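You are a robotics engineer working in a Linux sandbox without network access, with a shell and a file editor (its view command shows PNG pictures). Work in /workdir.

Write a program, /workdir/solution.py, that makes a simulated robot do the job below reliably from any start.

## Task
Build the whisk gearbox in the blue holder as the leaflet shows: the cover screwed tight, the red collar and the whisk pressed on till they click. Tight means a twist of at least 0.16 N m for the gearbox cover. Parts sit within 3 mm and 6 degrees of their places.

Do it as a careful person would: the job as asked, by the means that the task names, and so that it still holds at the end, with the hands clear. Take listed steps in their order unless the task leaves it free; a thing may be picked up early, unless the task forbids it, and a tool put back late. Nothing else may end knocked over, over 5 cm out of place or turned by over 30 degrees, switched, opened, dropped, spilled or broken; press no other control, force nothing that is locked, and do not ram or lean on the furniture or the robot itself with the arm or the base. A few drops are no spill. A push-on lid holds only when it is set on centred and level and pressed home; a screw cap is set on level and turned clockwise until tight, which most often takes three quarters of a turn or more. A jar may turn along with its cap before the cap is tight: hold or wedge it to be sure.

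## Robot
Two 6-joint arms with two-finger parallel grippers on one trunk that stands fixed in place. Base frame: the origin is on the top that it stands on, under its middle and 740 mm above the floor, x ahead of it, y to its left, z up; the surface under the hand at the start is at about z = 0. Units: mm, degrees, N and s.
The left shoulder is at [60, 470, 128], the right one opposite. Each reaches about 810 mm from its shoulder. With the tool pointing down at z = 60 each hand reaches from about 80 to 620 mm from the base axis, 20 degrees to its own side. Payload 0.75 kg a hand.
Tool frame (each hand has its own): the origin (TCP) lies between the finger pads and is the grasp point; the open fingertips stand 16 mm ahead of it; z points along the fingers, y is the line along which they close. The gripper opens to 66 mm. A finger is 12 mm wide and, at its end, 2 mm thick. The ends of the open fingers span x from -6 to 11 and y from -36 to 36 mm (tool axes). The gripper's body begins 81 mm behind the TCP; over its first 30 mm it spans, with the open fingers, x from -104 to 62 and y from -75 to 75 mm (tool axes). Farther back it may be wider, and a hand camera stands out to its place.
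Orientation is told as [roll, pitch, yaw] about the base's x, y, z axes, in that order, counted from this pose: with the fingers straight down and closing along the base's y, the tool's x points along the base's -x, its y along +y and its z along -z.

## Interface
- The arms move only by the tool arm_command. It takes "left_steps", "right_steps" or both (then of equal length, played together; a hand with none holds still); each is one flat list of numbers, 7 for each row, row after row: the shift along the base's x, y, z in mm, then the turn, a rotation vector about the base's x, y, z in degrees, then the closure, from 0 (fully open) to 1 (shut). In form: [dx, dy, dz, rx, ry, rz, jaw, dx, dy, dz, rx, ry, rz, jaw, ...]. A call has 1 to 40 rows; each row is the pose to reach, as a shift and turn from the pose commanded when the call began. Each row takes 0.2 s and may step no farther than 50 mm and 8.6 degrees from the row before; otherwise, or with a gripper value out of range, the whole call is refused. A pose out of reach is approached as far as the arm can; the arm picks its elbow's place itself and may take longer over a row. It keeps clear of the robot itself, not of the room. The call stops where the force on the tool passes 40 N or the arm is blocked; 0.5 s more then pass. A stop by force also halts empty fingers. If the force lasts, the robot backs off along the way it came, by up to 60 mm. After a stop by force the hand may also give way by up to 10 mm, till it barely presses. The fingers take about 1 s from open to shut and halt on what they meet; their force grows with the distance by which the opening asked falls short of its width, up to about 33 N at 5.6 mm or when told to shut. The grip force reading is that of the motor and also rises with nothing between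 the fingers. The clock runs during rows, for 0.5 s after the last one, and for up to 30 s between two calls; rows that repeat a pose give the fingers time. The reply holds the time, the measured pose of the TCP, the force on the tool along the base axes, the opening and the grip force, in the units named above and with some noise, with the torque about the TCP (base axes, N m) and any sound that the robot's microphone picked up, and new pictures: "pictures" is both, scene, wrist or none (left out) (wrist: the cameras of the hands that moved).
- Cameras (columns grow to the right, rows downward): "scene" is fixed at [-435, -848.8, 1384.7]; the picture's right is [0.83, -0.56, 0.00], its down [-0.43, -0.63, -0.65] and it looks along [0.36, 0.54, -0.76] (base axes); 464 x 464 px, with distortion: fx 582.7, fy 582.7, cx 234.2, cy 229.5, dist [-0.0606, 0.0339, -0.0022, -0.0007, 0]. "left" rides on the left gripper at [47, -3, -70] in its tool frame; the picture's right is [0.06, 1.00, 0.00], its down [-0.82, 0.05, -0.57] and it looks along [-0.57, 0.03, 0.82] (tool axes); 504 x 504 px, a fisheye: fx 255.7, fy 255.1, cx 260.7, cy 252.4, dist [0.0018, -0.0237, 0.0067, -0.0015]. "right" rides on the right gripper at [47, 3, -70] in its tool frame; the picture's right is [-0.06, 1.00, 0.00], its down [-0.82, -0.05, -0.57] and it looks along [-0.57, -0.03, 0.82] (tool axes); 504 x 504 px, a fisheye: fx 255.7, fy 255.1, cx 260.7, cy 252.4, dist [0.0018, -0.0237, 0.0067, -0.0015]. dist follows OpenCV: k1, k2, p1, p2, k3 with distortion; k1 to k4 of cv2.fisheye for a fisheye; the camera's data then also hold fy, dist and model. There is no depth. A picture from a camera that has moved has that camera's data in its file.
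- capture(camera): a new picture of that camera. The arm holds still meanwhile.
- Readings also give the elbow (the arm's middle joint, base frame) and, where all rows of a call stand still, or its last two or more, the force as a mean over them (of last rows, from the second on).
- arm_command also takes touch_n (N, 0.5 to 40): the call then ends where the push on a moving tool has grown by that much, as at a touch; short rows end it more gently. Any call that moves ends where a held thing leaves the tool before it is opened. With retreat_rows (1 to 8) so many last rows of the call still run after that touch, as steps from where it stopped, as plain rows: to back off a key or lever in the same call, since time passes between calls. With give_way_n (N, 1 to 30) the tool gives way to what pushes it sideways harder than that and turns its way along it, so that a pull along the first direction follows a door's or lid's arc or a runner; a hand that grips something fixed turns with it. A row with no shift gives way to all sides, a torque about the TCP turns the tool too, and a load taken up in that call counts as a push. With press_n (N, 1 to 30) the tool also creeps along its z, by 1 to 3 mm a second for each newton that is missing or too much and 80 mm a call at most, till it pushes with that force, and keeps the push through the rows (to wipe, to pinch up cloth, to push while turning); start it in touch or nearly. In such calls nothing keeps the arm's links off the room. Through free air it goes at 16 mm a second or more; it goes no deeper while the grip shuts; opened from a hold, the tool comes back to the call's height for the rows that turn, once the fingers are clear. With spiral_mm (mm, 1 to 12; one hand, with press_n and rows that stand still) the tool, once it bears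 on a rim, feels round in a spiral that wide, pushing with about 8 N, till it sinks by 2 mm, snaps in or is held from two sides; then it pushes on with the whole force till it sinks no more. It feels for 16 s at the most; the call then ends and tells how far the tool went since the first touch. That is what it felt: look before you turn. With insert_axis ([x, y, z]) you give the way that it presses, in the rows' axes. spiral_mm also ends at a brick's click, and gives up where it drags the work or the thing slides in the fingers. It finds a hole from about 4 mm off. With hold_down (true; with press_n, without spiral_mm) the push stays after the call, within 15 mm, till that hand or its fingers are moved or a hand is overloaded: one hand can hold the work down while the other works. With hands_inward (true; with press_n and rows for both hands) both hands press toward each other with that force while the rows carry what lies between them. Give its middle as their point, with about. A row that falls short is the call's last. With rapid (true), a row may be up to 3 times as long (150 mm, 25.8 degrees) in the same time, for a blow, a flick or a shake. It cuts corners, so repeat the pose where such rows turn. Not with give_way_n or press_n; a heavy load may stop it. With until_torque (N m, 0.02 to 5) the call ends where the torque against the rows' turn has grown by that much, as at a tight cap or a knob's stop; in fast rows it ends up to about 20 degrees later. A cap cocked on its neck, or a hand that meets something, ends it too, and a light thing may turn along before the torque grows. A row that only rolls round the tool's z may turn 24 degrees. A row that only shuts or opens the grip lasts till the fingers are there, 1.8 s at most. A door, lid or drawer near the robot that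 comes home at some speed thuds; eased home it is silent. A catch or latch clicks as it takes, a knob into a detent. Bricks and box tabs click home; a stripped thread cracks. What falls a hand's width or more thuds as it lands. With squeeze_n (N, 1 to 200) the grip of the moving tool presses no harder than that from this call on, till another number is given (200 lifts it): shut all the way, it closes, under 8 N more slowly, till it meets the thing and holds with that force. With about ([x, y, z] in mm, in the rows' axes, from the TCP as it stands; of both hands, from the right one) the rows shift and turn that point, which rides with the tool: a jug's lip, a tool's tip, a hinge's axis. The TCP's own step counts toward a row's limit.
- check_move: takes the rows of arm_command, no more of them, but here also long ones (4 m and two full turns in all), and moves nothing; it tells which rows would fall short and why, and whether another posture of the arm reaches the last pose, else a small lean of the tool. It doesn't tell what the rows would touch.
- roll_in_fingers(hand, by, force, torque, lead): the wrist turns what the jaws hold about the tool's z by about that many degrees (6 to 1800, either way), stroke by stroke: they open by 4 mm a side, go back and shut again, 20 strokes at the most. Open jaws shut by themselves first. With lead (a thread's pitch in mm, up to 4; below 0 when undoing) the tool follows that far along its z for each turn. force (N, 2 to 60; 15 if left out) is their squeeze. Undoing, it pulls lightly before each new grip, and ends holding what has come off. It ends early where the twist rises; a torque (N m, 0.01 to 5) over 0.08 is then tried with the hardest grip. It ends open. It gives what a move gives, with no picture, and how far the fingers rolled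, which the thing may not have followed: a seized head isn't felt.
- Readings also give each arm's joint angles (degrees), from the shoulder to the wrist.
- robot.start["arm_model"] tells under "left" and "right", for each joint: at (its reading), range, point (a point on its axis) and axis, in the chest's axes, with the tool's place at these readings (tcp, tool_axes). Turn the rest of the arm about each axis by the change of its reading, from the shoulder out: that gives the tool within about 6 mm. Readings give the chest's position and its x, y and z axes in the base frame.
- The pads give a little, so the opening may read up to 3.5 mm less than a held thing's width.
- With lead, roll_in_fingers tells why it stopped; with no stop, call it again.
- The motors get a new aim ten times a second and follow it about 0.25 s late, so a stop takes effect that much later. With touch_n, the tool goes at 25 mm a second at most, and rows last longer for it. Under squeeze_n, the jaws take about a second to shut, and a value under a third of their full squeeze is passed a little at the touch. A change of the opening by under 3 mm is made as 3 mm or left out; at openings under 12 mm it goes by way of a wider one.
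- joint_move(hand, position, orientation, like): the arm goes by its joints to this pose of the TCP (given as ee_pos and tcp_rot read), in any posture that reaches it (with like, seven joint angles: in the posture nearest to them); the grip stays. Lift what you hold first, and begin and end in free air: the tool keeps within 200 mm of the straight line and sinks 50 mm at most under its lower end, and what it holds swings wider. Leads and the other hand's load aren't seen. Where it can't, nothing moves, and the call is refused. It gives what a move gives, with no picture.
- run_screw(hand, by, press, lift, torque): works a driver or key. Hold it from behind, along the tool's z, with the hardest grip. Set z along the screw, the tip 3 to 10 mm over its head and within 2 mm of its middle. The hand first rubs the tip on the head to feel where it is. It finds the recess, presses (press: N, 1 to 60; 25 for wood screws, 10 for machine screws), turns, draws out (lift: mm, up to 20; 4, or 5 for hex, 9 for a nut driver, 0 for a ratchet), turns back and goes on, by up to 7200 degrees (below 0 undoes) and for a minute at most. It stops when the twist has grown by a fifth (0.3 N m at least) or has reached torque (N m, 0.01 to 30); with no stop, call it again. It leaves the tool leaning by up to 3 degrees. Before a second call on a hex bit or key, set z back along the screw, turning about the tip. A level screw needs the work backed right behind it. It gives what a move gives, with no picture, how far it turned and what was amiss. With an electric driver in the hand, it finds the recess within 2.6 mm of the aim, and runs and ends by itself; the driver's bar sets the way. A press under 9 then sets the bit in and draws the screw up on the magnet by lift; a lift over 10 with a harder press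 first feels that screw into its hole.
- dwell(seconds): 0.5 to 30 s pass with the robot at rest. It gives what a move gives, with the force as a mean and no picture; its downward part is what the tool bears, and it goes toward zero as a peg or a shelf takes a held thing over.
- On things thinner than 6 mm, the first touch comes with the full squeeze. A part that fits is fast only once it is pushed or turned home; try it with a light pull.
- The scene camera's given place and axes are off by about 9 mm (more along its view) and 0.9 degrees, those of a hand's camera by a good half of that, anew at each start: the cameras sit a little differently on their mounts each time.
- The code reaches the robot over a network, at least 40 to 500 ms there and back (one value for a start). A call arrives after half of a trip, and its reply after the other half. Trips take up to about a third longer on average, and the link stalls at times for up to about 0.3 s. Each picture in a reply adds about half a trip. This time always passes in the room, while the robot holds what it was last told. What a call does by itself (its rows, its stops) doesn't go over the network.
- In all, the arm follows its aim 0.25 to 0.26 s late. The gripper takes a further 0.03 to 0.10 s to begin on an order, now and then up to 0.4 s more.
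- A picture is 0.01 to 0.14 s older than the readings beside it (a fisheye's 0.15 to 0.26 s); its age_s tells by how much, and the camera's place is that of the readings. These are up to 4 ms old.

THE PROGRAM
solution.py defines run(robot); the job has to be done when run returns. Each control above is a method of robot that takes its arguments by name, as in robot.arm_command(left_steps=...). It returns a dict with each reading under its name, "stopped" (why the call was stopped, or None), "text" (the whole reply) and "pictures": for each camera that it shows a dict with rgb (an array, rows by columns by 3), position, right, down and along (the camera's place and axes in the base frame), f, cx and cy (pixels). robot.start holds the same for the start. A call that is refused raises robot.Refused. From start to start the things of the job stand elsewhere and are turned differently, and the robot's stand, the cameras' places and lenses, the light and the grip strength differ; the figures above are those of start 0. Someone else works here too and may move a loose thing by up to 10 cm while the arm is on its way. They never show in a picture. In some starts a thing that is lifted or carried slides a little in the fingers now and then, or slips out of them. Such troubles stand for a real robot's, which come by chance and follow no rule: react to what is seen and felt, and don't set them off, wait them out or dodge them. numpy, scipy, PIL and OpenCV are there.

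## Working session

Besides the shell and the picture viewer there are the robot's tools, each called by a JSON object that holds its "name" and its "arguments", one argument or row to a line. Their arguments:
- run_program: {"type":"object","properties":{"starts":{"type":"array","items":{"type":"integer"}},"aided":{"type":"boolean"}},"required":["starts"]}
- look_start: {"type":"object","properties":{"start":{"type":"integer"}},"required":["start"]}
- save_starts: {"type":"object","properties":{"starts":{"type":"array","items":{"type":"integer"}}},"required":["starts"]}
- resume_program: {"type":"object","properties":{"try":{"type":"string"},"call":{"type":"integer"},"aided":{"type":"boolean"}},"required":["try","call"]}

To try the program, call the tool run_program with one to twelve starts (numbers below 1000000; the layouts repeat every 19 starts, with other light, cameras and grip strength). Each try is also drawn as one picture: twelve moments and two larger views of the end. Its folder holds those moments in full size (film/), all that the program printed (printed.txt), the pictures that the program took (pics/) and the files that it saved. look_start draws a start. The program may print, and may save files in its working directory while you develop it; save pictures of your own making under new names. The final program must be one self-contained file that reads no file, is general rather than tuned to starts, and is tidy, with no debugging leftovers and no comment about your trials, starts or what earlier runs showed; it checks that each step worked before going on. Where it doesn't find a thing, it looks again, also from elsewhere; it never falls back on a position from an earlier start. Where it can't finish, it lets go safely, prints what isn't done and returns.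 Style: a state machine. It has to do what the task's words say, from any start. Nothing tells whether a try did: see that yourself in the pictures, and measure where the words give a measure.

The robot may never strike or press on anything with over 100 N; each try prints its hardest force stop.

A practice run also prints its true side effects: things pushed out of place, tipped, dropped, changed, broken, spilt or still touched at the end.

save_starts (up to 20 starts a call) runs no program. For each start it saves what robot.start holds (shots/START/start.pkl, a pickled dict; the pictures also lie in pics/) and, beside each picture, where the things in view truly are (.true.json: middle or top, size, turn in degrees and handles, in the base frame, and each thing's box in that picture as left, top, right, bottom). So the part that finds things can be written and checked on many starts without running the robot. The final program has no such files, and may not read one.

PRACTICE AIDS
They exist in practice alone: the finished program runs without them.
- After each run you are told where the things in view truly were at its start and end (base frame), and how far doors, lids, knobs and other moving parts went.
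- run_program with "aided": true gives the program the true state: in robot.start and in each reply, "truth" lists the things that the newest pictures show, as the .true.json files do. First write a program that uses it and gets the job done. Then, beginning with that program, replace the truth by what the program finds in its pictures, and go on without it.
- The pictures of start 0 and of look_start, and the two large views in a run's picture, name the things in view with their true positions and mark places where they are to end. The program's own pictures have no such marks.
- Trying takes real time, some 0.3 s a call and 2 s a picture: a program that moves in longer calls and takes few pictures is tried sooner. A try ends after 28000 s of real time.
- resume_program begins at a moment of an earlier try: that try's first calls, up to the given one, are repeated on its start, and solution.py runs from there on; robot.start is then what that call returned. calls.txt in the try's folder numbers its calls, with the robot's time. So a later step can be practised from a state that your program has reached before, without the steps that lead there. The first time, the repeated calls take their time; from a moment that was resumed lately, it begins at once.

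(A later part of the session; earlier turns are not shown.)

```bash
cd /workdir
cat src/70_build.py
```

```text
# ---------------------------------------------------------------- the state machine

SPINS = np.arange(-180, 180, 15)
DITHER = (0, -1, 1, -2, 2)
LOOKOUTS = [np.array([x, y, 0.0]) for x in (40, 220, 400) for y in range(-360, 361, 180)]
ROLLS = np.add.outer([0, 180], [0, -5, 5, -10, 10, -18, 18, -28, 28]).ravel()
GRASP_MARGINS = {18: 0.0, 11: 1.5, 6: 8.0, 2: 120.0}
RELOCATION = 400.0
MOST_TROUBLES = 8
COVER_SQUEEZE, COVER_TWIST = 20, 0.3

# A pose that an arm may go to with its fingers so far open, the poses that it must reach from there, and what it is for.
Option = collections.namedtuple('Option', 'cost arm opening goal onward plan', defaults=((), None))


def back(tool, distance):
    """The tool's pose drawn back along the fingers."""
    return tool + -distance * tool.R[:, 2]


def crowding(points, obstacles):
    """The cost of coming so near to the obstacles and the bench."""
    room = np.r_[obstacles.clearances(points), points[:, 2].min()]
    return (60 / (room + 0.5) ** 2).sum() if room.min() > -0.3 else np.inf


class Build:
    """Each state does one thing, checks it and returns the next state, or raises Trouble."""

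    def __init__(self, robot):
        self.robot, self.bench = robot, Bench()
        self.arms = [Arm(robot, side, self.bench) for side in ('left', 'right')]
        self.arm, self.thing = self.arms[0], None
        self.held, self.direct = None, True
        self.spin, self.nudge, self.landings = 0.0, np.zeros(3), 0
        self.stroke, self.turned, self.stalls = [], 0, 0
        self.pressing = None
        self.last_seen = LOOKOUTS[7]
        self.troubles, self.chance = 0, np.random.default_rng(0)

    def run(self):
        state = self.survey
        while state:
            try:
                state = state()
            except (Trouble, self.robot.Refused) as trouble:
                state = self.recover(trouble)

    @property
    def wanted(self):
        """The parts that are still to be set, in their order."""
        return [part for part, _ in STEPS[len(self.bench.built):]]

    @property
    def part(self):
        return self.thing.part

    def target(self, height):
        """The pose of the next part at this height over its place."""
        return self.bench.holder.pose @ Pose(STEPS[len(self.bench.built)][1] + height * Z)

    def next_step(self):
        built = self.bench.built
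        if built and not built[-1].done:
            return self.reach_cover if built[-1].part is COVER else self.reach_top
        return self.approach if self.wanted else self.finish

    def complete(self):
        """Books the last part as done."""
        thing = self.bench.built[-1]
        thing.done, thing.local = True, thing.local.at_height(HOMES.get(thing.part, thing.part.seat))
        self.troubles = 0
        return self.next_step

    # -------------------------------------------------------- getting about

    def go_home(self, arm):
        self.arm = arm
        if not arm.travel(arm.home, self.bench.obstacles()):
            raise Trouble('an arm finds no way home')

    def go_to_best(self, options):
        """Goes to the cheapest option that can be reached, with the other arm out of the way.

        After troubles, chance has a say, so that the same thing is not tried over and over.
        """
        options = sorted((option for option in options if option.cost < np.inf),
                         key=lambda option: option.cost + self.troubles * self.chance.random())
        for _ in range(30):
            if not options:
                break
            best = options[0]
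            for other in self.arms:
                if other is not best.arm and length(other.tool.p - other.home.p) > 60:
                    self.go_home(other)
            self.arm, best.arm.asked_opening = best.arm, min(best.opening, FULL_OPENING)
            if self.arm.travel(best.goal, self.bench.obstacles(), best.onward, look=True):
                return best
            options = [option for option in options if option.arm is not best.arm or np.abs(best.goal.gap(option.goal)).max() > 11]
        raise OutOfReach('no arm can get there')

    def view_of(self, place, distance, arms, twist=0.0):
        """Looks at the place from above and between the fingers."""
        obstacles, outline, options = self.bench.obstacles(), hand_outline(FULL_OPENING), []
        for arm in arms:
            sight = arm.eye.in_tool().p + distance * unit(Z - 0.4 * X)
            for axes, lean in ((tool_axes(yaw, -lean), lean) for yaw in SPINS[::2] for lean in (0, 15, 30)):
                pose = Pose(place - axes @ sight, axes)
                cost = arm.awkwardness(pose, 0, twist * arm.sign) + (lean / 15) ** 2 + (arm is not self.arm)
                options.append(Option(cost + crowding(pose(outline) - 15 * Z, obstacles), arm, FULL_OPENING, pose))
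        return self.go_to_best(options).arm.look(afresh=True)

    # -------------------------------------------------------- finding

    def survey(self):
        """Looks over the bench, finds the fixtures and the parts, and calibrates both arms at the holder."""
        bench, views = self.bench, [arm.look(afresh=True) for arm in self.arms]
        for count, (x, y, pitch) in enumerate(((330, 220, 0), (200, 220, 20), (400, 130, 0), (260, 320, 10))):
            for self.arm in self.arms * (count < 2 or not bench.holder.known):
                if self.arm.travel(Pose([x, y * self.arm.sign, 230], tool_axes(0, pitch)), Obstacles(bench.robot), look=True):
                    views.append(self.arm.look(afresh=True))
        if not bench.holder.known:
            raise Trouble('the holder is not in sight')
        bench.survey(self.wanted, views)
        for arm in self.arms:
            for distance, twist in ((250, -30), (165, 40)):
                views.append(self.view_of(bench.holder.pose([0, 0, 30]), distance, [arm], twist))
        bench.survey(self.wanted, views)
        bench.surveyed = True
        return self.approach

    def search(self):
        """Looks for the next part from one place after another, beginning where it was last seen."""
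        bench, views = self.bench, []
        for place in [self.last_seen * (1 - Z)] + sorted(LOOKOUTS, key=lambda place: length(place - self.last_seen)):
            try:
                views.append(self.view_of(place, 250, self.arms))
            except OutOfReach:
                continue
            bench.forget_absent(views[-1])
            bench.find(self.wanted, views[-3:])
            if any(thing.part is self.wanted[0] for thing in bench.loose):
                return self.approach
        bench.refuted = []
        raise Trouble(f'the {self.wanted[0].name} is nowhere to be seen')

    # -------------------------------------------------------- taking

    def placings(self, arm, held, spins):
        """The cost of each way of setting the part home, held like this and turned by each of the spins."""
        part, obstacles = self.part, self.bench.obstacles(self.thing)
        outline, rise = hand_outline(part.width + 8), part.meet + 18 - part.release
        poses = [spun(self.target(part.release), spin) @ held.inverse() for spin in spins]
        return np.array([arm.awkwardness(pose, rise) + crowding(pose(outline), obstacles) for pose in poses])

    def grasps(self):
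        """The ways to take the thing; their plans are its pose in the hand, and whether it can be set home like that."""
        part, obstacles, options = self.part, self.bench.obstacles(self.thing), []
        between = np.vstack([finger_outline(opening, [0]) for opening in (0, part.width / 2, part.width)])
        outlines = {margin: np.vstack([hand_outline(part.width + margin), between]) for margin in GRASP_MARGINS}
        for arm, (lean, lean_cost) in itertools.product(self.arms, part.leans.items()):
            held = part.held(lean)
            placings = self.placings(arm, held, SPINS) if part is self.wanted[0] else np.full(len(SPINS), np.inf)
            for index, spin in enumerate(SPINS if is_upright(self.thing.pose) else ROLLS):
                grasp = spun(self.thing.pose, spin) @ held.inverse()
                cost, margin = min((crowding(grasp(outlines[key]), obstacles) + extra, key) for key, extra in GRASP_MARGINS.items())
                if cost < np.inf:
                    placing = (placings[index % 8::8] if part is DECK else placings).min()
                    cost += arm.awkwardness(grasp, 50) + lean_cost + (grasp.R[2, 1] / 0.1) ** 2 + min(placing, RELOCATION)
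                    hover = back(grasp, 45 if part is WHISK else max(28, part.shape.height - part.grip + 12))
                    plan = spun(held, -spin), placing < RELOCATION
                    options.append(Option(cost, arm, part.width + max(margin, 6), hover, [grasp], plan))
        return options

    def still_there(self, span):
        """Looks at the thing; gives the state to go on with if it is gone or has fallen over."""
        upright, self.last_seen = is_upright(self.thing.pose), self.thing.pose.p
        if not self.bench.confirm(self.thing, self.arm.look(), span, self.troubles > 0):
            return self.back_off
        return self.back_off if is_upright(self.thing.pose) != upright else None

    def approach(self):
        """Takes a hand over the next part, or over the whisk if that is in the way, and looks whether it is still there."""
        loose = sorted(self.bench.loose, key=lambda thing: length(thing.pose.p - self.bench.holder.pose.p))
        things = [thing for thing in loose if thing.part is self.wanted[0]]
        if not things:
            return self.search
        whisks = [thing for thing in loose if thing.part is WHISK and thing not in things]
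        towering = [thing for thing in whisks if is_upright(thing.pose)]
        near = [thing for thing in whisks if Obstacles(thing.shape.obstacles(thing.pose)).clearances(things[0].pose.p).min() < 40]
        for self.thing in towering + things + near:
            try:
                self.held, self.direct = self.go_to_best(self.grasps()).plan
            except OutOfReach:
                continue
            return self.still_there(12) or self.close_in
        self.last_seen = things[0].pose.p
        self.bench.loose.remove(things[0])
        raise Trouble(f'no hand can take the {self.wanted[0].name}')

    def close_in(self):
        """Brings the fingertips close to the part, and looks once more."""
        hand = self.thing.pose @ self.held.inverse()
        self.arm.move(back(hand, 12), 5, look=True)
        otherwise = self.still_there(4)
        if is_upright(self.thing.pose):
            self.held = Pose(self.held.p, hand.R.T @ self.thing.pose.R)
        return otherwise or self.grasp

    def grasp(self):
        """Goes down round the part, shuts the fingers and measures how the part sits in them."""
        arm, part = self.arm, self.part
        self.bench.loose.remove(self.thing)
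        arm.settle(self.thing.pose @ self.held.inverse(), (1.5, min(2.5, (arm.opening - part.width) / 4), 1.2))
        arm.set_opening(0, look=True)
        if not -3.5 < arm.opening - part.width < 2:
            raise Trouble(f'the fingers shut to {arm.opening:.0f} mm on the {part.name}')
        self.held = arm.tool.inverse() @ self.thing.pose
        arm.load = part.shape.hull(self.held)
        self.measure_hold(arm.look(), 0.1)
        return self.carry if self.direct else self.put_down

    def measure_hold(self, view, slack):
        """Measures where the part sits in the hand; slack is how far it may have slid along its axis."""
        arm, shape = self.arm, self.part.shape
        if arm.opening < self.part.width - 4:
            raise Trouble(f'the {self.part.name} has left the fingers')
        axis = unit(self.held.R[:, 2] * [1, 0, 1])
        axes, spans = np.array([np.cross(Y, axis), Y, axis]).T, (4, 0.2, slack)
        held = Pose(self.held.p * [1, 0, 1], turn_onto(self.held.R[:, 2], axis) @ self.held.R if self.part is DECK else axes)
        if self.part is WHISK:
            axes, spans = axes @ turn(-90 * Y), (6, 0.2, 0.05, 0.01, 0.1, 1)
        pose = shape.locate(view, arm.tool @ held, spans, arm.tool @ Pose(FINGERTIP - self.part.depth * Z, axes))[0]
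        self.held = arm.tool.inverse() @ (by_pins(view, pose, 15) if self.part is DECK else pose)
        arm.load = shape.hull(self.held)

    def put_down(self):
        """Sets the held part down on a free spot, from where it can be taken anew."""
        arm, thing, obstacles = self.arm, self.thing, self.bench.obstacles()
        outline, options = hand_outline(self.part.width + 14), []
        for (cost, pose), spin in itertools.product(self.bench.free_spots(thing), (0, 180)):
            hand = spun(pose, spin) @ self.held.inverse()
            cost += crowding(hand(outline) + Z, obstacles)
            if cost < np.inf and thing.shape is self.part.fallen:
                anew = spun(pose, 180) @ self.part.held(RIGHTING_LEAN).inverse()
                cost += min(RELOCATION, crowding(anew(outline), obstacles) + min(either.awkwardness(anew, 50) for either in self.arms))
            if cost < np.inf:
                options.append(Option(cost + arm.awkwardness(hand, 50), arm, 0, hand + 20 * Z, [hand], spun(pose, spin)))
        thing.pose = self.go_to_best(options).plan
        arm.look()
        arm.move(thing.pose @ self.held.inverse() + -Z, 2, contact=True)
        self.bench.loose.append(thing)
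        self.let_go(self.part.width + 14, 35)
        if not self.direct and self.part is self.wanted[0]:
            self.direct = True
            raise Trouble(f'the {self.part.name} had to be set down and taken anew')
        return self.next_step

    # -------------------------------------------------------- setting

    def hand_at(self, height):
        return spun(self.target(height) + self.nudge, self.spin + 4 * DITHER[self.landings]) @ self.held.inverse()

    def miss(self):
        """How far the part's foot is from where it is meant to meet the build."""
        return (self.arm.tool @ self.held).p - self.target(self.part.meet).p - self.nudge

    def carry(self):
        """Takes the part over its place."""
        spins, options = [0, 120, 240] if self.part is DECK else SPINS, []
        self.landings, self.nudge, self.bench.clicked = 0, np.zeros(3), False
        for self.spin, cost in zip(spins, self.placings(self.arm, self.held, spins)):
            options.append(Option(cost, self.arm, 0, self.hand_at(self.part.meet + 18), [self.hand_at(self.part.release)], self.spin))
        self.spin = self.go_to_best(options).plan
        return self.aim

    def aim(self):
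        """Comes down in ever shorter steps, correcting at each; after a miss it aims a little nearer or farther."""
        arm, part, before = self.arm, self.part, self.held.p
        view = arm.look()
        self.measure_hold(view, 0.3)
        if self.landings and part is not WHISK and length(self.held.p - before) > 1.3:
            raise Trouble(f'the {part.name} has tilted in the fingers')
        line_of_sight = unit((self.target(0).p - view.pose.p) * (1 - Z))
        self.nudge = line_of_sight * DITHER[self.landings] * (1.2 if part is WHISK else 0.7)
        if part in CARRIERS:
            self.nudge += self.bench.shift_of(CARRIERS[part], view.without(view.tool(arm.load)))
        for count in range(10):
            aside, above = length(self.miss()[:2]), self.miss()[2]
            if above < 5.5 and aside < 0.7 + 0.05 * count:
                return self.land
            above = max(0.45 * above, min(3.5, above - 0.6)) if above > 2 else 7
            arm.move(self.hand_at(part.meet + above), 3, look=count == 0)
            if count == 0:
                self.measure_hold(arm.look(), 0.3)
            if self.miss()[2] > above + 4:
                break
        return self.lift_again

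    def land(self):
        """Lowers the part, and tells by the height it gets to whether it went on."""
        arm, part = self.arm, self.part
        lowest = part.release - (3 if part.release == part.seat else 0.5)
        for height in dict.fromkeys([max(lowest, part.meet - 10), lowest]):
            arm.move(self.hand_at(height), 2, look=True, contact=True)
            arm.look()
            allowed = max(height + 3, part.release) + (4.5 if part in PRESS_OPENINGS else 2.5)
            if self.miss()[2] > min(-1.5 if part is WHISK else -2.5, allowed - part.meet) or length(self.miss()[:2]) > 3:
                return self.lift_again
        return self.push_in if part is WHISK else self.release

    def push_in(self):
        """Pushes the whisk's shank down to its catch, so that it stands by itself."""
        for push in (6, 11):
            self.arm.follow([self.hand_at(WHISK.seat - 3)] * 6, look=True, contact=True, push=push)
            self.measure_hold(self.arm.look(), 0.3)
            if self.bench.clicked or self.miss()[2] < WHISK.seat + 0.7 - WHISK.meet:
                return self.release
        return self.lift_again

    def lift_again(self):
        """Lifts the part off the build, for another try at setting it."""
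        self.arm.move(self.hand_at(self.part.meet + 14), 4, look=True)
        if self.landings + 1 == len(DITHER):
            raise Trouble(f'the {self.part.name} does not go on')
        self.landings += 1
        return self.aim

    def release(self):
        """Lets go, draws back and looks whether the part is in its place."""
        bench, part = self.bench, self.part
        bench.built.append(Built(part, bench.holder, bench.holder.pose.inverse() @ self.target(part.seat)))
        bench.built[-1].done = part not in HOMES
        self.let_go(part.width + (5 if part is PINION else 9), 45 if part is WHISK else max(30, part.shape.height - part.grip + 15))
        if part is not WHISK and bench.showing(bench.built[-1], self.arm.look()) < 0.2:
            self.give_up_last()
        return self.complete if bench.built[-1].done or (part in PRESS_OPENINGS and bench.clicked) else self.next_step

    def give_up_last(self):
        """The last part is not where it was set, and has to be found again."""
        thing = self.bench.built.pop()
        self.last_seen = thing.pose.p
        raise Trouble(f'the {thing.part.name} is not in its place')

    def let_go(self, opening, distance):
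        arm, self.arm.load = self.arm, None
        arm.move(arm.tool)
        arm.set_opening(opening)
        if arm.opening < arm.asked_opening - 3:
            raise Trouble('the fingers do not open')
        arm.move(back(arm.tool, distance), 5, look=True)

    # -------------------------------------------------------- fastening

    def reach_cover(self):
        """Takes a hand round the cover where it can turn it the farthest in one stroke."""
        obstacles, outline, options = self.bench.obstacles(*self.bench.built), hand_outline(FULL_OPENING), []
        axis = Pose(self.bench.holder.pose.p).at_height(COVER.seat - 3)
        for arm, (lean, lean_cost) in itertools.product(self.arms, COVER.leans.items()):
            poses = 2 * [spun(axis, spin) @ COVER.held(lean).inverse() for spin in range(360, 0, -5)]
            costs = np.tile([arm.awkwardness(pose, 50) + crowding(pose(outline), obstacles) for pose in poses[:72]], 2)
            for most in (39, 20):
                cost, first, count = min((costs[first:first + count].mean() + 200 / count, first, count)
                                         for first in range(72) for count in range(8, most, 3))
                options.append(Option(cost + lean_cost, arm, FULL_OPENING, back(poses[first], 50), poses[first:first + count]))
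        self.stroke, self.stalls = self.go_to_best(options).onward, 0
        self.arm.look()
        self.arm.move(self.stroke[0], 5)
        return self.screw

    def screw(self):
        """Turns the cover by one stroke; it is tight once the twist has stopped two strokes running."""
        arm = self.arm
        arm.settle(self.stroke[0], (1.5, 1.5, 2.5))
        arm.set_opening(0, COVER_SQUEEZE)
        if abs(arm.opening - COVER.width) > 3:
            raise Trouble('the fingers miss the cover')
        arm.follow(self.stroke[1:], contact=True, push=3, until_torque=COVER_TWIST)
        reached = np.argmin([length(pose.gap(arm.tool)[3:]) for pose in self.stroke])
        self.turned += 5 * reached
        self.stalls = (self.stalls * (reached < 4) + 1) * bool(arm.reply['stopped'])
        if self.turned > 2500 or (self.stalls == 2 and self.turned < 270):
            raise Trouble('the cover does not run down its thread')
        if self.stalls == 2:
            self.let_go(FULL_OPENING, 50)
            return self.complete
        arm.set_opening(FULL_OPENING)
        arm.follow(self.stroke[reached::-1])
        return self.screw

    def reach_top(self):
        """Takes the fingertips over the part that is to be pressed home."""
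        thing, options = self.bench.built[-1], []
        opening, top = PRESS_OPENINGS[thing.part], thing.pose + thing.shape.height * Z
        obstacles, outline = self.bench.obstacles(*self.bench.built), hand_outline(opening)
        for arm, (lean, lean_cost), spin in itertools.product(self.arms, PRESS_LEANS.items(), SPINS):
            tip = FINGERTIP if lean == 0 else FINGER_OUTLINE[1 if lean > 0 else 2] * [1, 0, 1]
            pose = spun(top, spin) @ Pose(tip, tool_axes(0, -lean).T).inverse()
            cost = arm.awkwardness(pose, 20) + crowding(pose(outline), obstacles) + lean_cost + (arm is not self.arm)
            options.append(Option(cost, arm, opening, pose + 14 * Z, [pose]))
        self.pressing = self.go_to_best(options).onward[0]
        self.arm.look()
        return self.press

    def press(self):
        """Pushes on the part's top, harder each time, till it clicks."""
        arm, bench = self.arm, self.bench
        arm.settle(self.pressing + 5 * Z, (1, 1, 2))
        for push in range(12, 50, 6):
            arm.follow([self.pressing + -2 * Z] * 9, rest=2, contact=True, push=push)
            missed = self.pressing.p[2] - arm.tool.p[2] > 10
            if bench.clicked or missed or arm.reading('force')[2] > 33:
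                break
        arm.move(self.pressing + 20 * Z, 5)
        if bench.clicked:
            return self.complete
        if missed:
            self.give_up_last()
        raise Trouble(f'the {bench.built[-1].part.name} does not click')

    # -------------------------------------------------------- troubles, and the end

    def recover(self, trouble):
        """Counts the trouble against the present step, and gives up when there were too many."""
        print('Trouble:', trouble)
        self.troubles += 1
        return self.back_off if self.troubles <= MOST_TROUBLES else self.finish

    def holds(self):
        """Whether the part is in the fingers; if it has slipped out, it will be looked for below the hand."""
        if self.arm.load is not None and self.arm.opening < self.part.width - 4:
            self.arm.load, self.last_seen = None, self.arm.tool(FINGERTIP)
        return self.arm.load is not None

    def back_off(self):
        """Gets the hand into free air, so that the step can begin afresh."""
        arm = self.arm
        arm.stand()
        if self.holds():
            return self.put_down
        outline = arm.tool(hand_outline(arm.opening))
        if arm.opening > arm.asked_opening + 3:
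            self.let_go(arm.opening + 9, 30)
        elif min(self.bench.obstacles().clearances(outline).min(), outline[:, 2].min() - 15) < 8:
            arm.move(back(arm.tool, 25), 5)
        return self.next_step if self.bench.surveyed else self.survey

    def finish(self):
        """Sets down what is held, clears the hands and tells what is not done."""
        clearing = [self.put_down] * self.holds() + [self.back_off] * (self.troubles > MOST_TROUBLES)
        for action in clearing + [functools.partial(self.go_home, arm) for arm in self.arms]:
            try:
                action()
            except (Trouble, self.robot.Refused) as trouble:
                print('Trouble:', trouble)
        left = [f'fasten the {thing.part.name}' for thing in self.bench.built if not thing.done]
        left += [f'set the {part.name}' for part in self.wanted]
        print('Not done: ' + ', '.join(left) if left else 'The gearbox is built.')


def run(robot):
    Build(robot).run()
```

```bash
cd /workdir; cat src/55_kit.py src/60_bench.py
```

```text
LEANS = {lean: (lean / (10 if lean > 0 else 13)) ** 2 for lean in (0, 12, -12, 24, -24, 38, -38)}
RIGHTING_LEAN = -52


class Part:
    """What is known beforehand of one kind of part.

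    shape: how it looks standing loose; fallen: how it looks on its side, if it can fall;
    seated: the features to measure it by in the build, if others go onto it;
    width, grip: where the fingertips take it, as its width there and the height above its foot;
    meet, seat, release: the height of its foot where it first meets the build, where it is home and where it is let go;
    leans: the angles between its axis and the fingers at which it can be held, each with its cost;
    depth: how far the fingertips pass the grip.
    """

    def __init__(self, name, shape, width, grip, meet, seat, release=None, leans=LEANS, depth=0, fallen=None, seated=None):
        self.name, self.shape, self.fallen, self.width, self.grip = name, shape, fallen, width, grip
        self.meet, self.seat, self.release, self.leans, self.depth = meet, seat, release or seat, leans, depth
        self.seated = Shape(shape.drums, shape.face, **seated) if seated else shape

    def held(self, lean):
        """Its pose in the tool frame when it is held at this lean."""
        axes = tool_axes(0, -lean).T
        grip = max(self.grip, 2.5 + 5 * np.sin(abs(lean) * RAD))
        return Pose(FINGERTIP - self.depth * Z - grip * axes[:, 2], axes)


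PINION = Part('brass pinion', Shape(
    [(2.5, 9), (6.3, 18)], (0, 5.7, 18, (0.2, -0.55, 5.1)),
    rings=[(5.7, 18, RED + BRIGHT)], blur=1.8), 12, 13, 36, 27, release=32,
    leans={**LEANS, -45: 30, RIGHTING_LEAN: 32, -68: 40, -90: 40, -112: 45, -130: 50}, fallen=FallenPinion())
WHITE_PLANET = Part('white planet gear', Shape(
    [(7.6, 9)], (2.8, 6.8, 9, (0, 0.03, 5.5)),
    rings=[(2.05, 9, -BRIGHT, 24)], rough=[(6.9, 9, BRIGHT + RED)]), 13, 2.5, 46, 36)
BELL = Part('yellow bell gear', Shape(
    [(22.5, 12), (6.3, 26)], (9, 22.5, 12, (0.1, -0.6, 5.35)),
    rims=[(22.5, 12, -BLUE, 72)]), 45, 5.5, 46, 36)
DECK = Part('pin deck', Shape(
    [(25.6, 16)], (9, 25.6, 16, (0, 0.04, 5.2)),
    rings=[(6.8, 16, -BRIGHT, 36)], rims=[(25.6, 16, ANY, 72)]), 51, 7, 52, 36,
    seated=dict(rims=[(25.6, 16, ANY, 72)], pins=Holder.PINS))
BLACK_PLANET = Part('black planet gear', Shape(
    [(7.6, 9)], (2.8, 6.8, 9, (-0.08, 0.15, 4.25)),
    rims=[(6.9, 9, -BRIGHT)], feet=[(6.9, 0, -BRIGHT)], blur=1.8), 13, 2.5, 62, 52)
SPINDLE = Part('spindle gear', Shape(
    [(22.5, 12), (4.9, 40)], (9, 22.5, 12, (0, 0.04, 5.45)),
    rings=[(3.0, 40, -BRIGHT, 24)], rims=[(22.5, 12, ANY, 72)], walls=[(4.9, 14, 38, -BRIGHT)]), 45, 4.5, 62, 53,
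    seated=dict(rings=[(21.95, 12, BRIGHT, 90)], feet=[(4.9, 12, -BRIGHT, 36)]))
BUSH = Part('brass bush', Shape(
    [(7.7, 9)], (5.2, 7.7, 9, (0.08, -0.38, 5.15)),
    rings=[(7.7, 9, BRIGHT - BLUE), (5.2, 9, BLUE - BRIGHT, 32)]), 15, 2.5, 93, 65)
BEARING = Part('spindle bearing', Shape(
    [(11.7, 8)], (5.5, 11.2, 8, (-0.02, 0.05, 4.7)),
    rings=[(10.2, 8, -BRIGHT), (7.2, 8, BRIGHT, 36), (5.3, 8, -BRIGHT, 32)]), 23, 2.5, 93, 74)
COVER = Part('gearbox cover', Shape(
    [(28.5, 42), (23, 51), (15, 59), (10.5, 68)], (0, 28.5, 42, (0.02, 0.03, 4.1)),
    rings=[(5.2, 68, -3 * BRIGHT, 36)], rims=[(28.5, 42, -BRIGHT, 72)]), 57, 33, 52, 32)
COLLAR = Part('nose collar', Shape(
    [(14.6, 10.5)], (6.5, 14.6, 10.5, (0.95, 0.08, 4.5)),
    rings=[(5.8, 10.5, -RED, 36)], rims=[(14.6, 10.2, RED)], walls=[(14.6, 0, 8.5, RED)]), 29, 3, 94, 87)
WHISK = Part('wire whisk', Whisk(), 13.5, 28, 93, 87, leans={46: 3.0, 54: 0.5, 62: 0.0, 70: 0.5, 78: 2.0, 90: 10.0}, depth=4.5)

# The leaflet's steps: each part, and its place in the holder's frame.
AXIS = np.zeros(3)
STEPS = [(PINION, AXIS), *((WHITE_PLANET, pin) for pin in Holder.PINS), (BELL, AXIS), (DECK, AXIS),
         *((BLACK_PLANET, pin) for pin in Holder.PINS), (SPINDLE, AXIS), (BUSH, AXIS), (BEARING, AXIS),
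         (COVER, AXIS), (COLLAR, AXIS), (WHISK, AXIS)]
CARRIERS = {BLACK_PLANET: DECK, BUSH: SPINDLE, BEARING: SPINDLE, WHISK: COLLAR}
HOMES = {COVER: 26, COLLAR: 86, WHISK: 81}
PRESS_OPENINGS = {COLLAR: 17, WHISK: 12}
PRESS_LEANS = {**LEANS, 50: 25.0, -50: 20.0}
PARTS = list(dict.fromkeys(part for part, _ in STEPS))
# ---------------------------------------------------------------- the bench

class Thing:
    """A loose part and where it is."""

    def __init__(self, part, pose):
        self.part, self.pose = part, pose

    @property
    def shape(self):
        return self.part.shape if is_upright(self.pose) else self.part.fallen or self.part.shape


class Built:
    """A part in the holder; local is its place in the holder's frame, and done tells that it needs no more work."""

    def __init__(self, part, holder, local):
        self.part, self.shape, self.holder, self.local, self.done = part, part.shape, holder, local, False

    @property
    def pose(self):
        return self.holder.pose @ self.local


class Bench:
    """What is known of the things on the bench."""

    def __init__(self):
        self.belief = Belief()
        self.holder = Holder(self.belief)
        self.block = Box(self.belief, (22, 70), 18, 18, RED + BRIGHT, [('bare', 44, 92), (None, 30, 80), ('pale', 17, 63)])
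        self.boxes = [self.block] + [
            Box(self.belief, (110, 116), 17, 4, colour, [('bare', 140, 146), (None, 120, 126), (kind, 104, 110)])
            for kind, colour in (('blue', BLUE), ('pale', RED + BRIGHT))]
        self.robot = [Obstacle(Pose([-10, 0, 0]), top, radius=radius) for radius, top in ((55, 65), (45, 120), (28, 600))]
        self.robot += [Obstacle(Pose([x, side * 470, 0]), top, radius=radius) for side in (1, -1)
                       for x, radius, top in ((60, 105, 30), (60, 85, 190), (-80, 85, 60))]
        self.leaflet = []
        self.loose, self.built, self.refuted = [], [], []
        self.surveyed = self.clicked = False

    def learn(self, view, afresh, load):
        """Calibrates the view's arm by the fixtures that show in it; afresh, they are sought all over it."""
        fixtures, sighted = [self.holder] + self.boxes, {}
        self.holder.built = [(length(thing.local.p[:2]) + radius, thing.local.p[2] + top)
                             for thing in self.built for radius, top in thing.shape.drums]
        if afresh:
            above = Map([view], 18, 3.0)
            for fixture in fixtures:
                pose, score = above.match(fixture.looks, np.arange(-44, 45, 4))
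                if score > 0.84:
                    sighted[fixture] = pose
        hints = {fixture: view.project(pose(fixture.rim.points)) for fixture, pose in sighted.items()}
        for box in self.boxes:
            self.belief.loosen(box.slot, [0.2, 0.2, 0.05])
        near = [fixture for fixture, pose in sighted.items() if length(pose.p - fixture.pose.p) < 70]
        view.eye.learn(view, [fixture for fixture in fixtures if fixture.known], {key: hints[key] for key in near}, load)
        for fixture, pose in sighted.items():
            if fixture not in view.matched and (fixture in self.boxes or not fixture.known):
                before, known, matched = self.belief.saved(), fixture.known, view.matched
                fixture.put(pose)
                view.eye.learn(view, [fixture], {fixture: hints[fixture]}, load)
                if view.matched.get(fixture, (0, 0))[1] < 25:
                    self.belief.restore(before)
                    fixture.known = known
                view.matched.update(matched)

    def heights(self, points):
        """The height of what lies under these points, loose things left out."""
        heights = np.zeros(np.shape(points)[:-1])
        for fixture in self.boxes + [self.holder]:
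            if fixture is self.holder:
                heights[(np.abs(fixture.pose.inverse()(points)[..., :2]) < fixture.PLATE).all(-1)] = fixture.PLATE_TOP
            heights[fixture.covers(points)] = fixture.top
            heights[fixture.covers(points, -6)] = fixture.floor
        return heights

    def obstacles(self, *but):
        """Everything known to stand on the bench, but for these things and fixtures."""
        obstacles = self.robot + self.leaflet
        for fixture in [self.holder] + self.boxes:
            obstacles += fixture.obstacles() if fixture.known and fixture not in but else []
        for thing in self.loose + self.built:
            obstacles += thing.shape.obstacles(thing.pose) if thing not in but else []
            if thing.part is DECK and thing in self.built:
                obstacles += [Obstacle(Pose(pin), BLACK_PLANET.meet, radius=2) for pin in thing.pose(Holder.PINS)]
        return Obstacles(obstacles)

    def free_spots(self, thing):
        """Poses on the bare bench in which a thing that was taken up can be set down, each with its cost."""
        obstacles, spots = self.obstacles(), []
        half = 0 if is_upright(thing.pose) and thing.part is not WHISK else thing.shape.height / 2
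        shape = thing.shape
        for place in np.array([[x, y, 0] for x in range(180, 440, 35) for y in range(-280, 281, 35)], float):
            for direction in range(0, 360, 30):
                line = place + np.outer(np.linspace(-half, half, 15), towards(direction))
                room = obstacles.clearances(line).min() - shape.radius
                if room > 8 and not self.heights(line).any():
                    spots.append((length(place - thing.pose.p) / 100 + (40 / room) ** 2, place, direction))
        spots.sort(key=lambda spot: spot[0])
        return [(cost, shape.resting(place, direction, self.heights)) for cost, place, direction in spots[:150]]

    # -------------------------------------------------------- finding

    def find_leaflet(self, views):
        """The leaflet is what leans back behind a long straight foot."""
        above = Map(views, 0, 3.0)
        above.seen *= above.points[..., 0] > self.holder.pose.p[0] + 60
        pose, score = above.match([('bare', 8, 205, -14), ('taken', 25, 205, 28)], np.arange(-30, 31, 2), 0.3)
        self.leaflet = [Obstacle(pose + 100 * pose.R[:, 0], 270, (105, 225), lean=0.6)] if score > 0.6 else []

    def sightings(self, part, views):
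        """Poses in which a part of this kind shows in the views, each with how well it shows."""
        shape, found = part.shape, []
        poses = shape.candidates(views, self.heights, self.obstacles(self.block) if part is WHISK else self.obstacles())
        if part is WHISK:
            poses += [Pose(self.block.pose([0, y, 7])) for y in (-42.5, 42.5) if self.block.known]
            poses += [thing.pose.at_height(WHISK.seat) for thing in self.built if thing.part is COLLAR]
        for pose in poses:
            hull = shape.hull(pose)
            showing = [view for view in views if view.is_clear(view.project(hull)).mean() > 0.7]
            blur = {view: length(pose.p - view.pose.p) ** 2 / view.pose.p[2] for view in showing}
            showing = [view for view in sorted(showing, key=blur.get)[:3] if blur[view] < min(1400, 1.7 * min(blur.values()))]
            if not showing:
                continue
            if is_upright(pose):
                fits = [shape.refit(view, pose, self.heights, 5) for view in showing]
            else:
                fits = [shape.climb(showing[:2], pose, self.heights, 4)] * len(showing)
            score = np.mean(sorted(shape.presence(view, fit) for view, fit in zip(showing, fits))[-2:])
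            refuted = any(old.part is part and length(old.pose.p - fits[0].p) < 8 for old in self.refuted)
            if not refuted and Obstacles(self.robot).clearances(shape.hull(fits[0])).min() > -10:
                like_screw = part is WHITE_PLANET and length(self.holder.pose(Holder.SCREWS) - fits[0].p).min() < 7
                found.append((score * (0.4 if like_screw else 1), Thing(part, fits[0])))
        return found

    def find(self, wanted, views):
        """Seeks those of the wanted parts in the views whose places are not known."""
        missing = list(wanted)
        for thing in self.loose:
            missing.remove(thing.part)
        for kinds in ([part for part in PARTS if part is not WHISK], [WHISK]):
            found = [pair for part in kinds if part in missing for pair in self.sightings(part, views)]
            for score, thing in sorted(found, key=lambda pair: -pair[0]):
                apart = thing.part is WHISK or all(
                    length((thing.pose.p - other.pose.p)[:2]) > thing.shape.radius + other.shape.radius - 4
                    for other in self.loose if other.part is not WHISK)
                if score > 0.3 and thing.part in missing and apart:
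                    missing.remove(thing.part)
                    self.loose.append(thing)

    def survey(self, wanted, views):
        """Seeks the leaflet and all wanted parts anew, with the views placed as is now believed."""
        for view in views:
            view.eye.place(view)
        self.loose = []
        self.find_leaflet(views)
        self.find(wanted, views)

    def forget_absent(self, view):
        """Forgets the loose things that would show well in the view but do not."""
        for thing in list(self.loose):
            shape = thing.shape
            if view.is_clear(view.project(shape.hull(thing.pose))).all() and length(thing.pose.p - view.pose.p) < 330:
                pose = thing.pose if thing.part is WHISK else shape.refit(view, thing.pose, self.heights, 5)
                if shape.presence(view, pose) < 0.12:
                    self.loose.remove(thing)

    def confirm(self, thing, view, span, doubtful):
        """Measures where a loose thing is, and tells whether it shows there; if not, it is given up.

        Seen at a slant, a standing part looks like a fallen one, so there it is taken for fallen only if doubtful.
        """
        shape, fallen = thing.shape, thing.part.fallen
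        pose = shape.refit(view, thing.pose, self.heights, span)
        if thing.part is DECK:
            pose = by_pins(view, pose, 60)
        presence = shape.presence(view, pose)
        if fallen and shape is not fallen:
            head = pose(shape.height * Z)
            if doubtful or presence < 0.25 or unit(view.pose.p - head)[2] > np.sin(60 * RAD):
                lying = fallen.near(view, head, self.heights)
                if fallen.presence(view, lying) > 0.3:
                    pose, presence = lying, 1.0
        if presence < 0.25:
            self.loose.remove(thing)
            self.refuted.append(thing)
            return False
        thing.pose = pose
        return True

    # -------------------------------------------------------- the build

    def sight_built(self, thing, view):
        """Where a built part shows in the view, the share of its edges that fit there, and the view without later parts."""
        later = self.built[self.built.index(thing) + 1:]
        view = view.without(*(other.shape.hull(other.pose) for other in later))
        frame = Pose(thing.pose.p, turn(heading(thing.pose.p - view.pose.p) * Z))
        spans = (0.05 if thing.part is COLLAR and thing.done else 2.5, 2.5, 0.1)
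        return *thing.part.seated.locate(view, thing.pose, spans, frame), view

    def shift_of(self, part, view):
        """How far a built part, which has some play, sits beside its place."""
        thing = next(thing for thing in self.built if thing.part is part)
        pose, fit, _ = self.sight_built(thing, view)
        return (pose.p - thing.pose.p) * (1 - Z) * (fit > 0.4)

    def showing(self, thing, view):
        """How well a built part shows in its place, from 0 to 1."""
        pose, _, view = self.sight_built(thing, view)
        return max(thing.part.seated.presence(view, pose), thing.shape.colouring(view, pose))
```

```bash
cd /workdir; cat src/40_arm.py src/10_geometry.py
```

```text
# ---------------------------------------------------------------- arms

FINGERTIP = np.array([4.1, 0.0, 15.6])
FULL_OPENING = 66.0


class Trouble(Exception):
    """A step did not work out; it may be tried again."""


class OutOfReach(Trouble):
    """No arm can get to a place."""


def finger_outline(opening, sides=(0, 1)):
    """Points on the fingers' inner (0) and outer (1) sides, in the tool frame."""
    z = np.r_[np.arange(16, -20, -4), np.arange(-24, -81, -8)]
    levels = [-81, -45, -15, 0, 16]
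    rear, front, thickness = (np.interp(z, levels, sizes) for sizes in
                              ([-30, -23, -12.5, -7, -1], [30, 21, 15, 12, 9.3], [42, 33, 16, 9, 2.5]))
    return np.vstack([np.stack([x, finger * (opening / 2 + side * thickness), z], 1)
                      for finger in (1, -1) for x in (rear, (rear + front) / 2, front) for side in sides])


def hand_outline(opening):
    """Points on the fingers, the gripper's body, the camera and the wrist, in the tool frame."""
    body = np.stack(np.meshgrid(np.linspace(-104, 62, 9), np.linspace(-75, 75, 8), [-81, -125]), -1).reshape(-1, 3)
    camera = [[x, y, -60] for x in (42, 66) for y in (-20, 0, 20)]
    wrist = [Edges.circle(50, z, ANY, 10).points for z in (-160, -200, -240)]
    return np.vstack([finger_outline(min(opening, FULL_OPENING)), body, camera, *wrist])


class Arm:
    """Moves one hand to true poses, allowing for the arm's errors and its joints' friction."""

    MOST_ROWS, MOST_INWARD_SWING, CRUISE = 40, 75.0, 85.0
    DEGREES_PER_NM = np.array([0.15, 0.15, 0.15, 0.3, 0.2, 0.5])

    def __init__(self, robot, side, bench):
        self.robot, self.side, self.bench = robot, side, bench
        self.chain = Chain(robot.start, side)
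        self.sign = np.sign(self.chain.shoulder[1])
        self.home = Pose([240, 300 * self.sign, 200], tool_axes(-20 * self.sign))
        self.asked_opening = FULL_OPENING
        self.load = None
        self.read(robot.start)
        self.aims = self.idle_aims()
        self.eye = Eye(bench.belief, self.chain, self.picture, self.chain.forward(self.joints))
        self.eye.fit_fingers(self.picture, self.opening)

    def read(self, reply):
        self.reply, self.picture = reply, (reply.get('pictures') or {}).get(self.side)
        told = Pose(self.reading('ee_pos'), tool_axes(*self.reading('tcp_rot')[::-1]))
        rounded = self.reading('joint angles')[Chain.JOINTS]
        exact = self.chain.solve(told, rounded)
        self.joints = exact if exact is not None and np.abs(exact - rounded).max() < 0.5 else rounded
        self.opening = float(self.reading('opening'))
        self.bench.clicked |= 'snap' in str(reply.get('heard'))

    def reading(self, name):
        return np.array(self.reply[f'{self.side}_{name}'], float)

    @property
    def true_joints(self):
        return self.joints + self.eye.bias(self.joints)

    @property
    def tool(self):
        return self.chain.forward(self.true_joints)

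    def give(self, pose):
        """How far each joint's aim lies from it to bear the weight, and how far it must lead to overcome friction."""
        reach = length((pose.p - self.chain.shoulder)[:2])
        return (np.array([0, -0.0019 * reach, 0, 0, 0, 0]),
                np.array([0.12, max(0.25, 0.0026 * reach - 0.4), 0.37, 0.16, 0.22, 0.14]))

    def idle_aims(self):
        return self.joints + self.give(self.chain.forward(self.joints))[0]

    def line(self, goal, pace, start=None):
        """Poses along the straight way to the goal, at most pace mm apart."""
        start = start or self.tool
        gap = start.gap(goal)
        count = int(np.ceil(max(length(gap[:3]) / pace, length(gap[3:]) / 5, 1)))
        return [start.moved(gap * k / count) for k in range(1, count + 1)]

    def bend(self, joints):
        """How far each joint's aim must lead for the fingertips to push down with one newton."""
        tool, points, axes = self.chain.links(joints)
        return self.DEGREES_PER_NM * dot(axes, np.cross(tool(FINGERTIP) - points, -Z)) / 1000

    def rows(self, poses, push=0.0):
        """The rows that take the tool through these poses, with the joints' aims and their readings in the last.

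        push: the downward force that builds up on the way.
        """
        joints, true, origin, rows = self.joints, self.true_joints, self.chain.forward(self.aims), []
        lead = self.aims - joints - self.give(origin)[0]
        for pose, force in zip(poses, np.minimum(np.linspace(0, 1.4 * push, len(poses)), push)):
            true = self.chain.solve(pose, true)
            if true is None:
                raise Trouble('a place is out of reach')
            following = true - self.eye.bias(true - self.eye.bias(joints))
            sag, play = self.give(pose)
            sag = sag + force * self.bend(true)
            lead = np.clip(np.clip(lead, -play, play) + 12 * (following - joints), -play, play)
            joints = following
            row = np.r_[origin.gap(self.chain.forward(joints + sag + lead)), 1 - self.asked_opening / FULL_OPENING]
            if rows and length(row[3:6] - rows[-1][3:6]) > 180:
                row[3:6] -= 360 * unit(row[3:6])
            rows.append(row)
        count = int(max(length(rows[0][:3]) / 45, length(rows[0][3:6]) / 8)) + 1
        easing = [np.r_[rows[0][:6] * k / count, rows[0][6]] for k in range(1, count)]
        return np.array(easing + rows), joints + sag + lead, joints

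    def steps(self, rows):
        return {f'{self.side}_steps': [float(value) for value in np.ravel(rows)]}

    def follow(self, poses, look=False, rest=1, contact=False, push=0.0, **options):
        """Plays the poses, one a row; with contact, the hand may end pressed against something."""
        rows, aims, expected = self.rows(poses + poses[-1:] * (rest + look), push)
        if len(rows) > self.MOST_ROWS and len(poses) > 1:
            self.follow(poses[:len(poses) // 2], False, 0, contact, push, **options)
            if not self.reply['stopped']:
                self.follow(poses[len(poses) // 2:], look, rest, contact, push, **options)
            return
        self.read(self.robot.arm_command(**self.steps(rows), pictures='wrist' if look else 'none', **options))
        error, stopped = self.joints - expected, self.reply['stopped']
        self.aims = aims if contact else aims + 0.4 * error / max(1.0, np.abs(error).max())
        if not stopped and ('out of reach' in self.reply['text'] or (np.abs(error).max() > 5 and not contact)):
            stopped = 'the arm falls short'
        if stopped:
            self.aims = self.idle_aims()
            if 'left the tool' in stopped and self.load is None and not contact:
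                self.move(poses[-1], 5, look=look)
            elif 'until_torque' not in options or 'torque' not in stopped:
                raise Trouble(stopped)

    def move(self, goal, pace=30.0, **options):
        self.follow(self.line(goal, pace), **options)

    def settle(self, goal, tolerance, pace=4.0):
        """Moves to the goal and corrects till it is within the tolerance along the tool's axes."""
        for count in range(7):
            self.move(goal, pace)
            miss = np.abs((goal.p - self.tool.p) @ goal.R)
            if (miss < np.multiply(tolerance, 1 + 0.1 * count)).all():
                return
            if count and miss.max() > 6:
                break
        raise Trouble('something is in the way of the hand')

    def stand(self, look=False, **options):
        """A call whose rows stand still."""
        row = [0, 0, 0, 0, 0, 0, 1 - self.asked_opening / FULL_OPENING]
        self.read(self.robot.arm_command(**self.steps([row] * 3), pictures='wrist' if look else 'none', **options))

    def set_opening(self, opening, squeeze=200, look=False):
        """Works the fingers while the hand stands still."""
        self.asked_opening = min(opening, FULL_OPENING)
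        self.stand(look, squeeze_n=squeeze)

    def look(self, afresh=False):
        """The hand camera's view from where the arm stands; afresh, the fixtures are sought all over it."""
        picture, self.picture = self.picture or self.robot.capture(camera=self.side)['pictures'][self.side], None
        view = self.eye.view(picture, self.joints, self.opening)
        self.bench.learn(view, afresh, self.load)
        return view

    def awkwardness(self, pose, rise=0.0, twist=0.0):
        """How ill the pose, and one as much higher as rise, suit the arm; twist is the wrist's roll wished for."""
        joints = self.chain.reach(pose + rise * Z)
        low = self.chain.reach(pose) if rise and joints is not None else joints
        if low is None:
            return np.inf
        swing = joints[0] - self.eye.bias(joints)[0] - self.MOST_INWARD_SWING
        elbow, wrist = joints[2], min(joints[4], low[4])
        if swing > 0 or elbow < 18 or wrist < 15 or abs(joints[3] - low[3]) > 90:
            return np.inf
        return np.square(np.maximum([(45 - elbow) / 10, (35 - wrist) / 8, swing + 2, abs(joints[5] - twist) / 70], 0)).sum()

    def route(self, goal, obstacles):
        """Poses that go up, across as low as is safe, and down to the goal."""
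        start, best, least = self.tool, None, np.inf
        outline = hand_outline(max(self.opening, self.asked_opening))
        outline = outline if self.load is None else np.vstack([outline, self.load])
        for detour in ([], [self.home]):
            for height in np.arange(min(start.p[2], goal.p[2]), 300, 15):
                up, *others = (pose.at_height(max(height, pose.p[2])) for pose in (start, *detour, goal))
                joints = [self.chain.solve(up, self.true_joints)] + [self.chain.reach(pose) for pose in others]
                if any(angles is None for angles in joints) or height / 2 > least:
                    break
                across = [pose for ends in zip(joints, joints[1:]) for pose in self.chain.sweep(*ends, 30)]
                points = np.array([pose(outline) for pose in [up] + across])
                room = obstacles.clearances(points)
                low = max(0.0, self.CRUISE - points[..., 2].min(1).max()) * (length((goal.p - start.p)[:2]) > 60)
                cost = np.square(np.maximum(0, 25 - room)).sum() + height / 2 + 2 * low + 100 * len(detour)
                if room.min() > 2 and cost < least:
                    best, least = self.line(up, 15) + across + self.line(goal, 15, across[-1]), cost
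        return best

    def can_follow(self, poses):
        """Whether the robot expects to get through these poses."""
        rows = self.rows(poses)[0]
        rows = rows[::-(len(rows) // self.MOST_ROWS + 1)][::-1]
        return 'fall short' not in self.robot.check_move(**self.steps(rows))['text']

    def travel(self, goal, obstacles, onward=(), **options):
        """Goes to the goal if there is a way there and on through the onward poses; tells whether it did."""
        poses = self.route(goal, obstacles)
        if poses is None or not self.can_follow(poses + list(onward)):
            return False
        self.follow(poses, **options)
        return True
"""Builds the whisk gearbox in the blue holder, in the order of the leaflet.

The arms' readings are some millimetres and degrees off, so every picture of a hand camera is
also used to calibrate that arm against the fingers, the holder and the trays. Lengths are in
mm and angles in degrees.
"""
import collections
import copy
import functools
import itertools

import cv2
import numpy as np

RAD = np.pi / 180
X, Y, Z = np.eye(3)


def turn(vector):
    """The rotation matrix of a rotation vector."""
    return cv2.Rodrigues(np.asarray(vector, float) * RAD)[0]


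def turn_vector(matrix):
    return cv2.Rodrigues(np.ascontiguousarray(matrix))[0].ravel() / RAD


def tool_axes(yaw, pitch=0.0, roll=0.0):
    """The tool's axes for an orientation as the robot tells it."""
    return turn(yaw * Z) @ turn(pitch * Y) @ turn(roll * X) @ np.diag([-1.0, 1.0, -1.0])


def unit(vector):
    return vector / (np.linalg.norm(vector, axis=-1, keepdims=True) + 1e-12)


def length(vector):
    return np.linalg.norm(vector, axis=-1)


def dot(a, b):
    return (a * b).sum(-1)


def wrap(angle, period=360.0):
    return (angle + period / 2) % period - period / 2


def heading(vector):
    return np.arctan2(vector[..., 1], vector[..., 0]) / RAD


def towards(angle):
    """The level unit vector of a heading."""
    angle = np.asarray(angle, float) * RAD
    return np.stack([np.cos(angle), np.sin(angle), 0 * angle], -1)


def turn_onto(a, b):
    """The least rotation that takes unit vector a to unit vector b."""
    axis = np.cross(a, b)
    return turn(unit(axis) * np.arctan2(length(axis), a @ b) / RAD)


class Pose:
    """A place p with axes R; calling it carries points from its own frame to the outer one."""

    def __init__(self, p, axes=None):
        self.p = np.array(p, float)
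        self.R = np.eye(3) if axes is None else axes

    def __call__(self, points):
        return np.asarray(points, float) @ self.R.T + self.p

    def __matmul__(self, other):
        return Pose(self(other.p), self.R @ other.R)

    def __add__(self, shift):
        return Pose(self.p + shift, self.R)

    def inverse(self):
        return Pose(-self.R.T @ self.p, self.R.T)

    def gap(self, other):
        """Shift and rotation vector from this pose to the other."""
        return np.r_[other.p - self.p, turn_vector(other.R @ self.R.T)]

    def moved(self, gap):
        return Pose(self.p + gap[:3], turn(gap[3:]) @ self.R)

    def at_height(self, z):
        return Pose([self.p[0], self.p[1], z], self.R)


def is_upright(pose):
    return pose.R[2, 2] > 0.9


def spun(pose, angle):
    """The pose turned about its own z."""
    return Pose(pose.p, pose.R @ turn(angle * Z))


class Chain:
    """Kinematics of one arm."""

    JOINTS = [0, 1, 3, 4, 5, 6]

    def __init__(self, start, side):
        model = start['arm_model'][side]
        chest = Pose(start['chest position'], np.array(start['chest axes']).T)
        self.zero = np.array(model['at'])[self.JOINTS]
        self.limits = np.array(model['range'])[self.JOINTS]
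        self.points = chest(np.array(model['point'])[self.JOINTS])
        self.axes = unit(np.array(model['axis'])[self.JOINTS] @ chest.R.T)
        self.tool = chest @ Pose(model['tcp'], turn(turn_vector(np.array(model['tool_axes']).T)))
        self.shoulder = self.points[1]

    def links(self, joints):
        """The tool's pose, and a point on each joint's axis with that axis."""
        rotation, shift, points, axes = np.eye(3), np.zeros(3), [], []
        for point, axis, angle in zip(self.points, self.axes, joints - self.zero):
            points.append(rotation @ point + shift)
            axes.append(rotation @ axis)
            rotation = rotation @ turn(axis * angle)
            shift = points[-1] - rotation @ point
        return Pose(shift, rotation) @ self.tool, np.array(points), np.array(axes)

    def forward(self, joints):
        return self.links(joints)[0]

    def solve(self, goal, seed):
        """The joint angles nearest to the seed that reach the goal, or None."""
        joints = np.array(seed, float)
        for _ in range(20):
            pose, points, axes = self.links(joints)
            error = pose.gap(goal)
            if np.abs(error).max() < 0.01:
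                return joints
            slope = np.vstack([np.cross(axes, pose.p - points).T * RAD, axes.T])
            step = np.linalg.solve(slope.T @ slope + 1e-4 * np.eye(6), slope.T @ error)
            joints += step * min(1.0, 25 / np.abs(step[:5]).max())
        return None

    def reach(self, goal):
        """The joint angles for the goal with the elbow up and the wrist bent its usual way, or None."""
        seed = self.zero.copy()
        seed[0] += self.axes[0][2] * wrap(heading(goal.p - self.shoulder) - heading(self.tool.p - self.shoulder))
        joints = self.solve(goal, seed)
        if joints is None:
            return None
        if wrap(joints[4]) < 0:
            joints[3:] = joints[3] + 180, -joints[4], joints[5] + 180
        joints = wrap(joints)
        return joints if (joints > self.limits[:, 0] + 6).all() and (joints < self.limits[:, 1] - 6).all() else None

    def sweep(self, first, last, pace):
        """Poses on the way by the joints from first to last, about pace mm apart."""
        coarse = [self.forward(joints) for joints in np.linspace(first, last, 7)]
        gaps = np.array([a.gap(b) for a, b in zip(coarse, coarse[1:])])
        count = int(np.ceil(6 * max(length(gaps[:, :3]).max() / pace, length(gaps[:, 3:]).max() / 6.5, 1 / 6)))
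        return [self.forward(joints) for joints in np.linspace(first, last, count + 1)[1:]]


class Obstacle:
    """An upright box with rounded edges that stands on the bench; it may lean along its x."""

    def __init__(self, pose, top, half=(0.0, 0.0), radius=0.0, lean=0.0):
        frame = pose.inverse()
        self.axes = np.array([frame.R[0] - lean * Z, frame.R[1], Z])
        self.origin, self.half, self.radius = np.r_[frame.p[:2], -top], half, radius


class Obstacles:
    """Many obstacles at once."""

    def __init__(self, many):
        self.axes, self.origin, self.half, self.radius = (
            np.array([getattr(one, name) for one in many], np.float32) for name in ('axes', 'origin', 'half', 'radius'))

    def distances(self, points):
        """The distance of each point, in the columns, from each obstacle; it is below 0 inside."""
        x, y, z = np.moveaxis(self.axes @ np.reshape(points, (-1, 3)).T.astype(np.float32) + self.origin[..., None], 1, 0)
        x, y = np.abs(x) - self.half[:, :1], np.abs(y) - self.half[:, 1:]
        aside = np.sqrt(np.maximum(x, 0) ** 2 + np.maximum(y, 0) ** 2) + np.minimum(np.maximum(x, y), 0)
        return np.maximum(aside - self.radius[:, None], z)

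    def clearances(self, points):
        """How far the points stay from each obstacle."""
        return self.distances(points).min(1)
```

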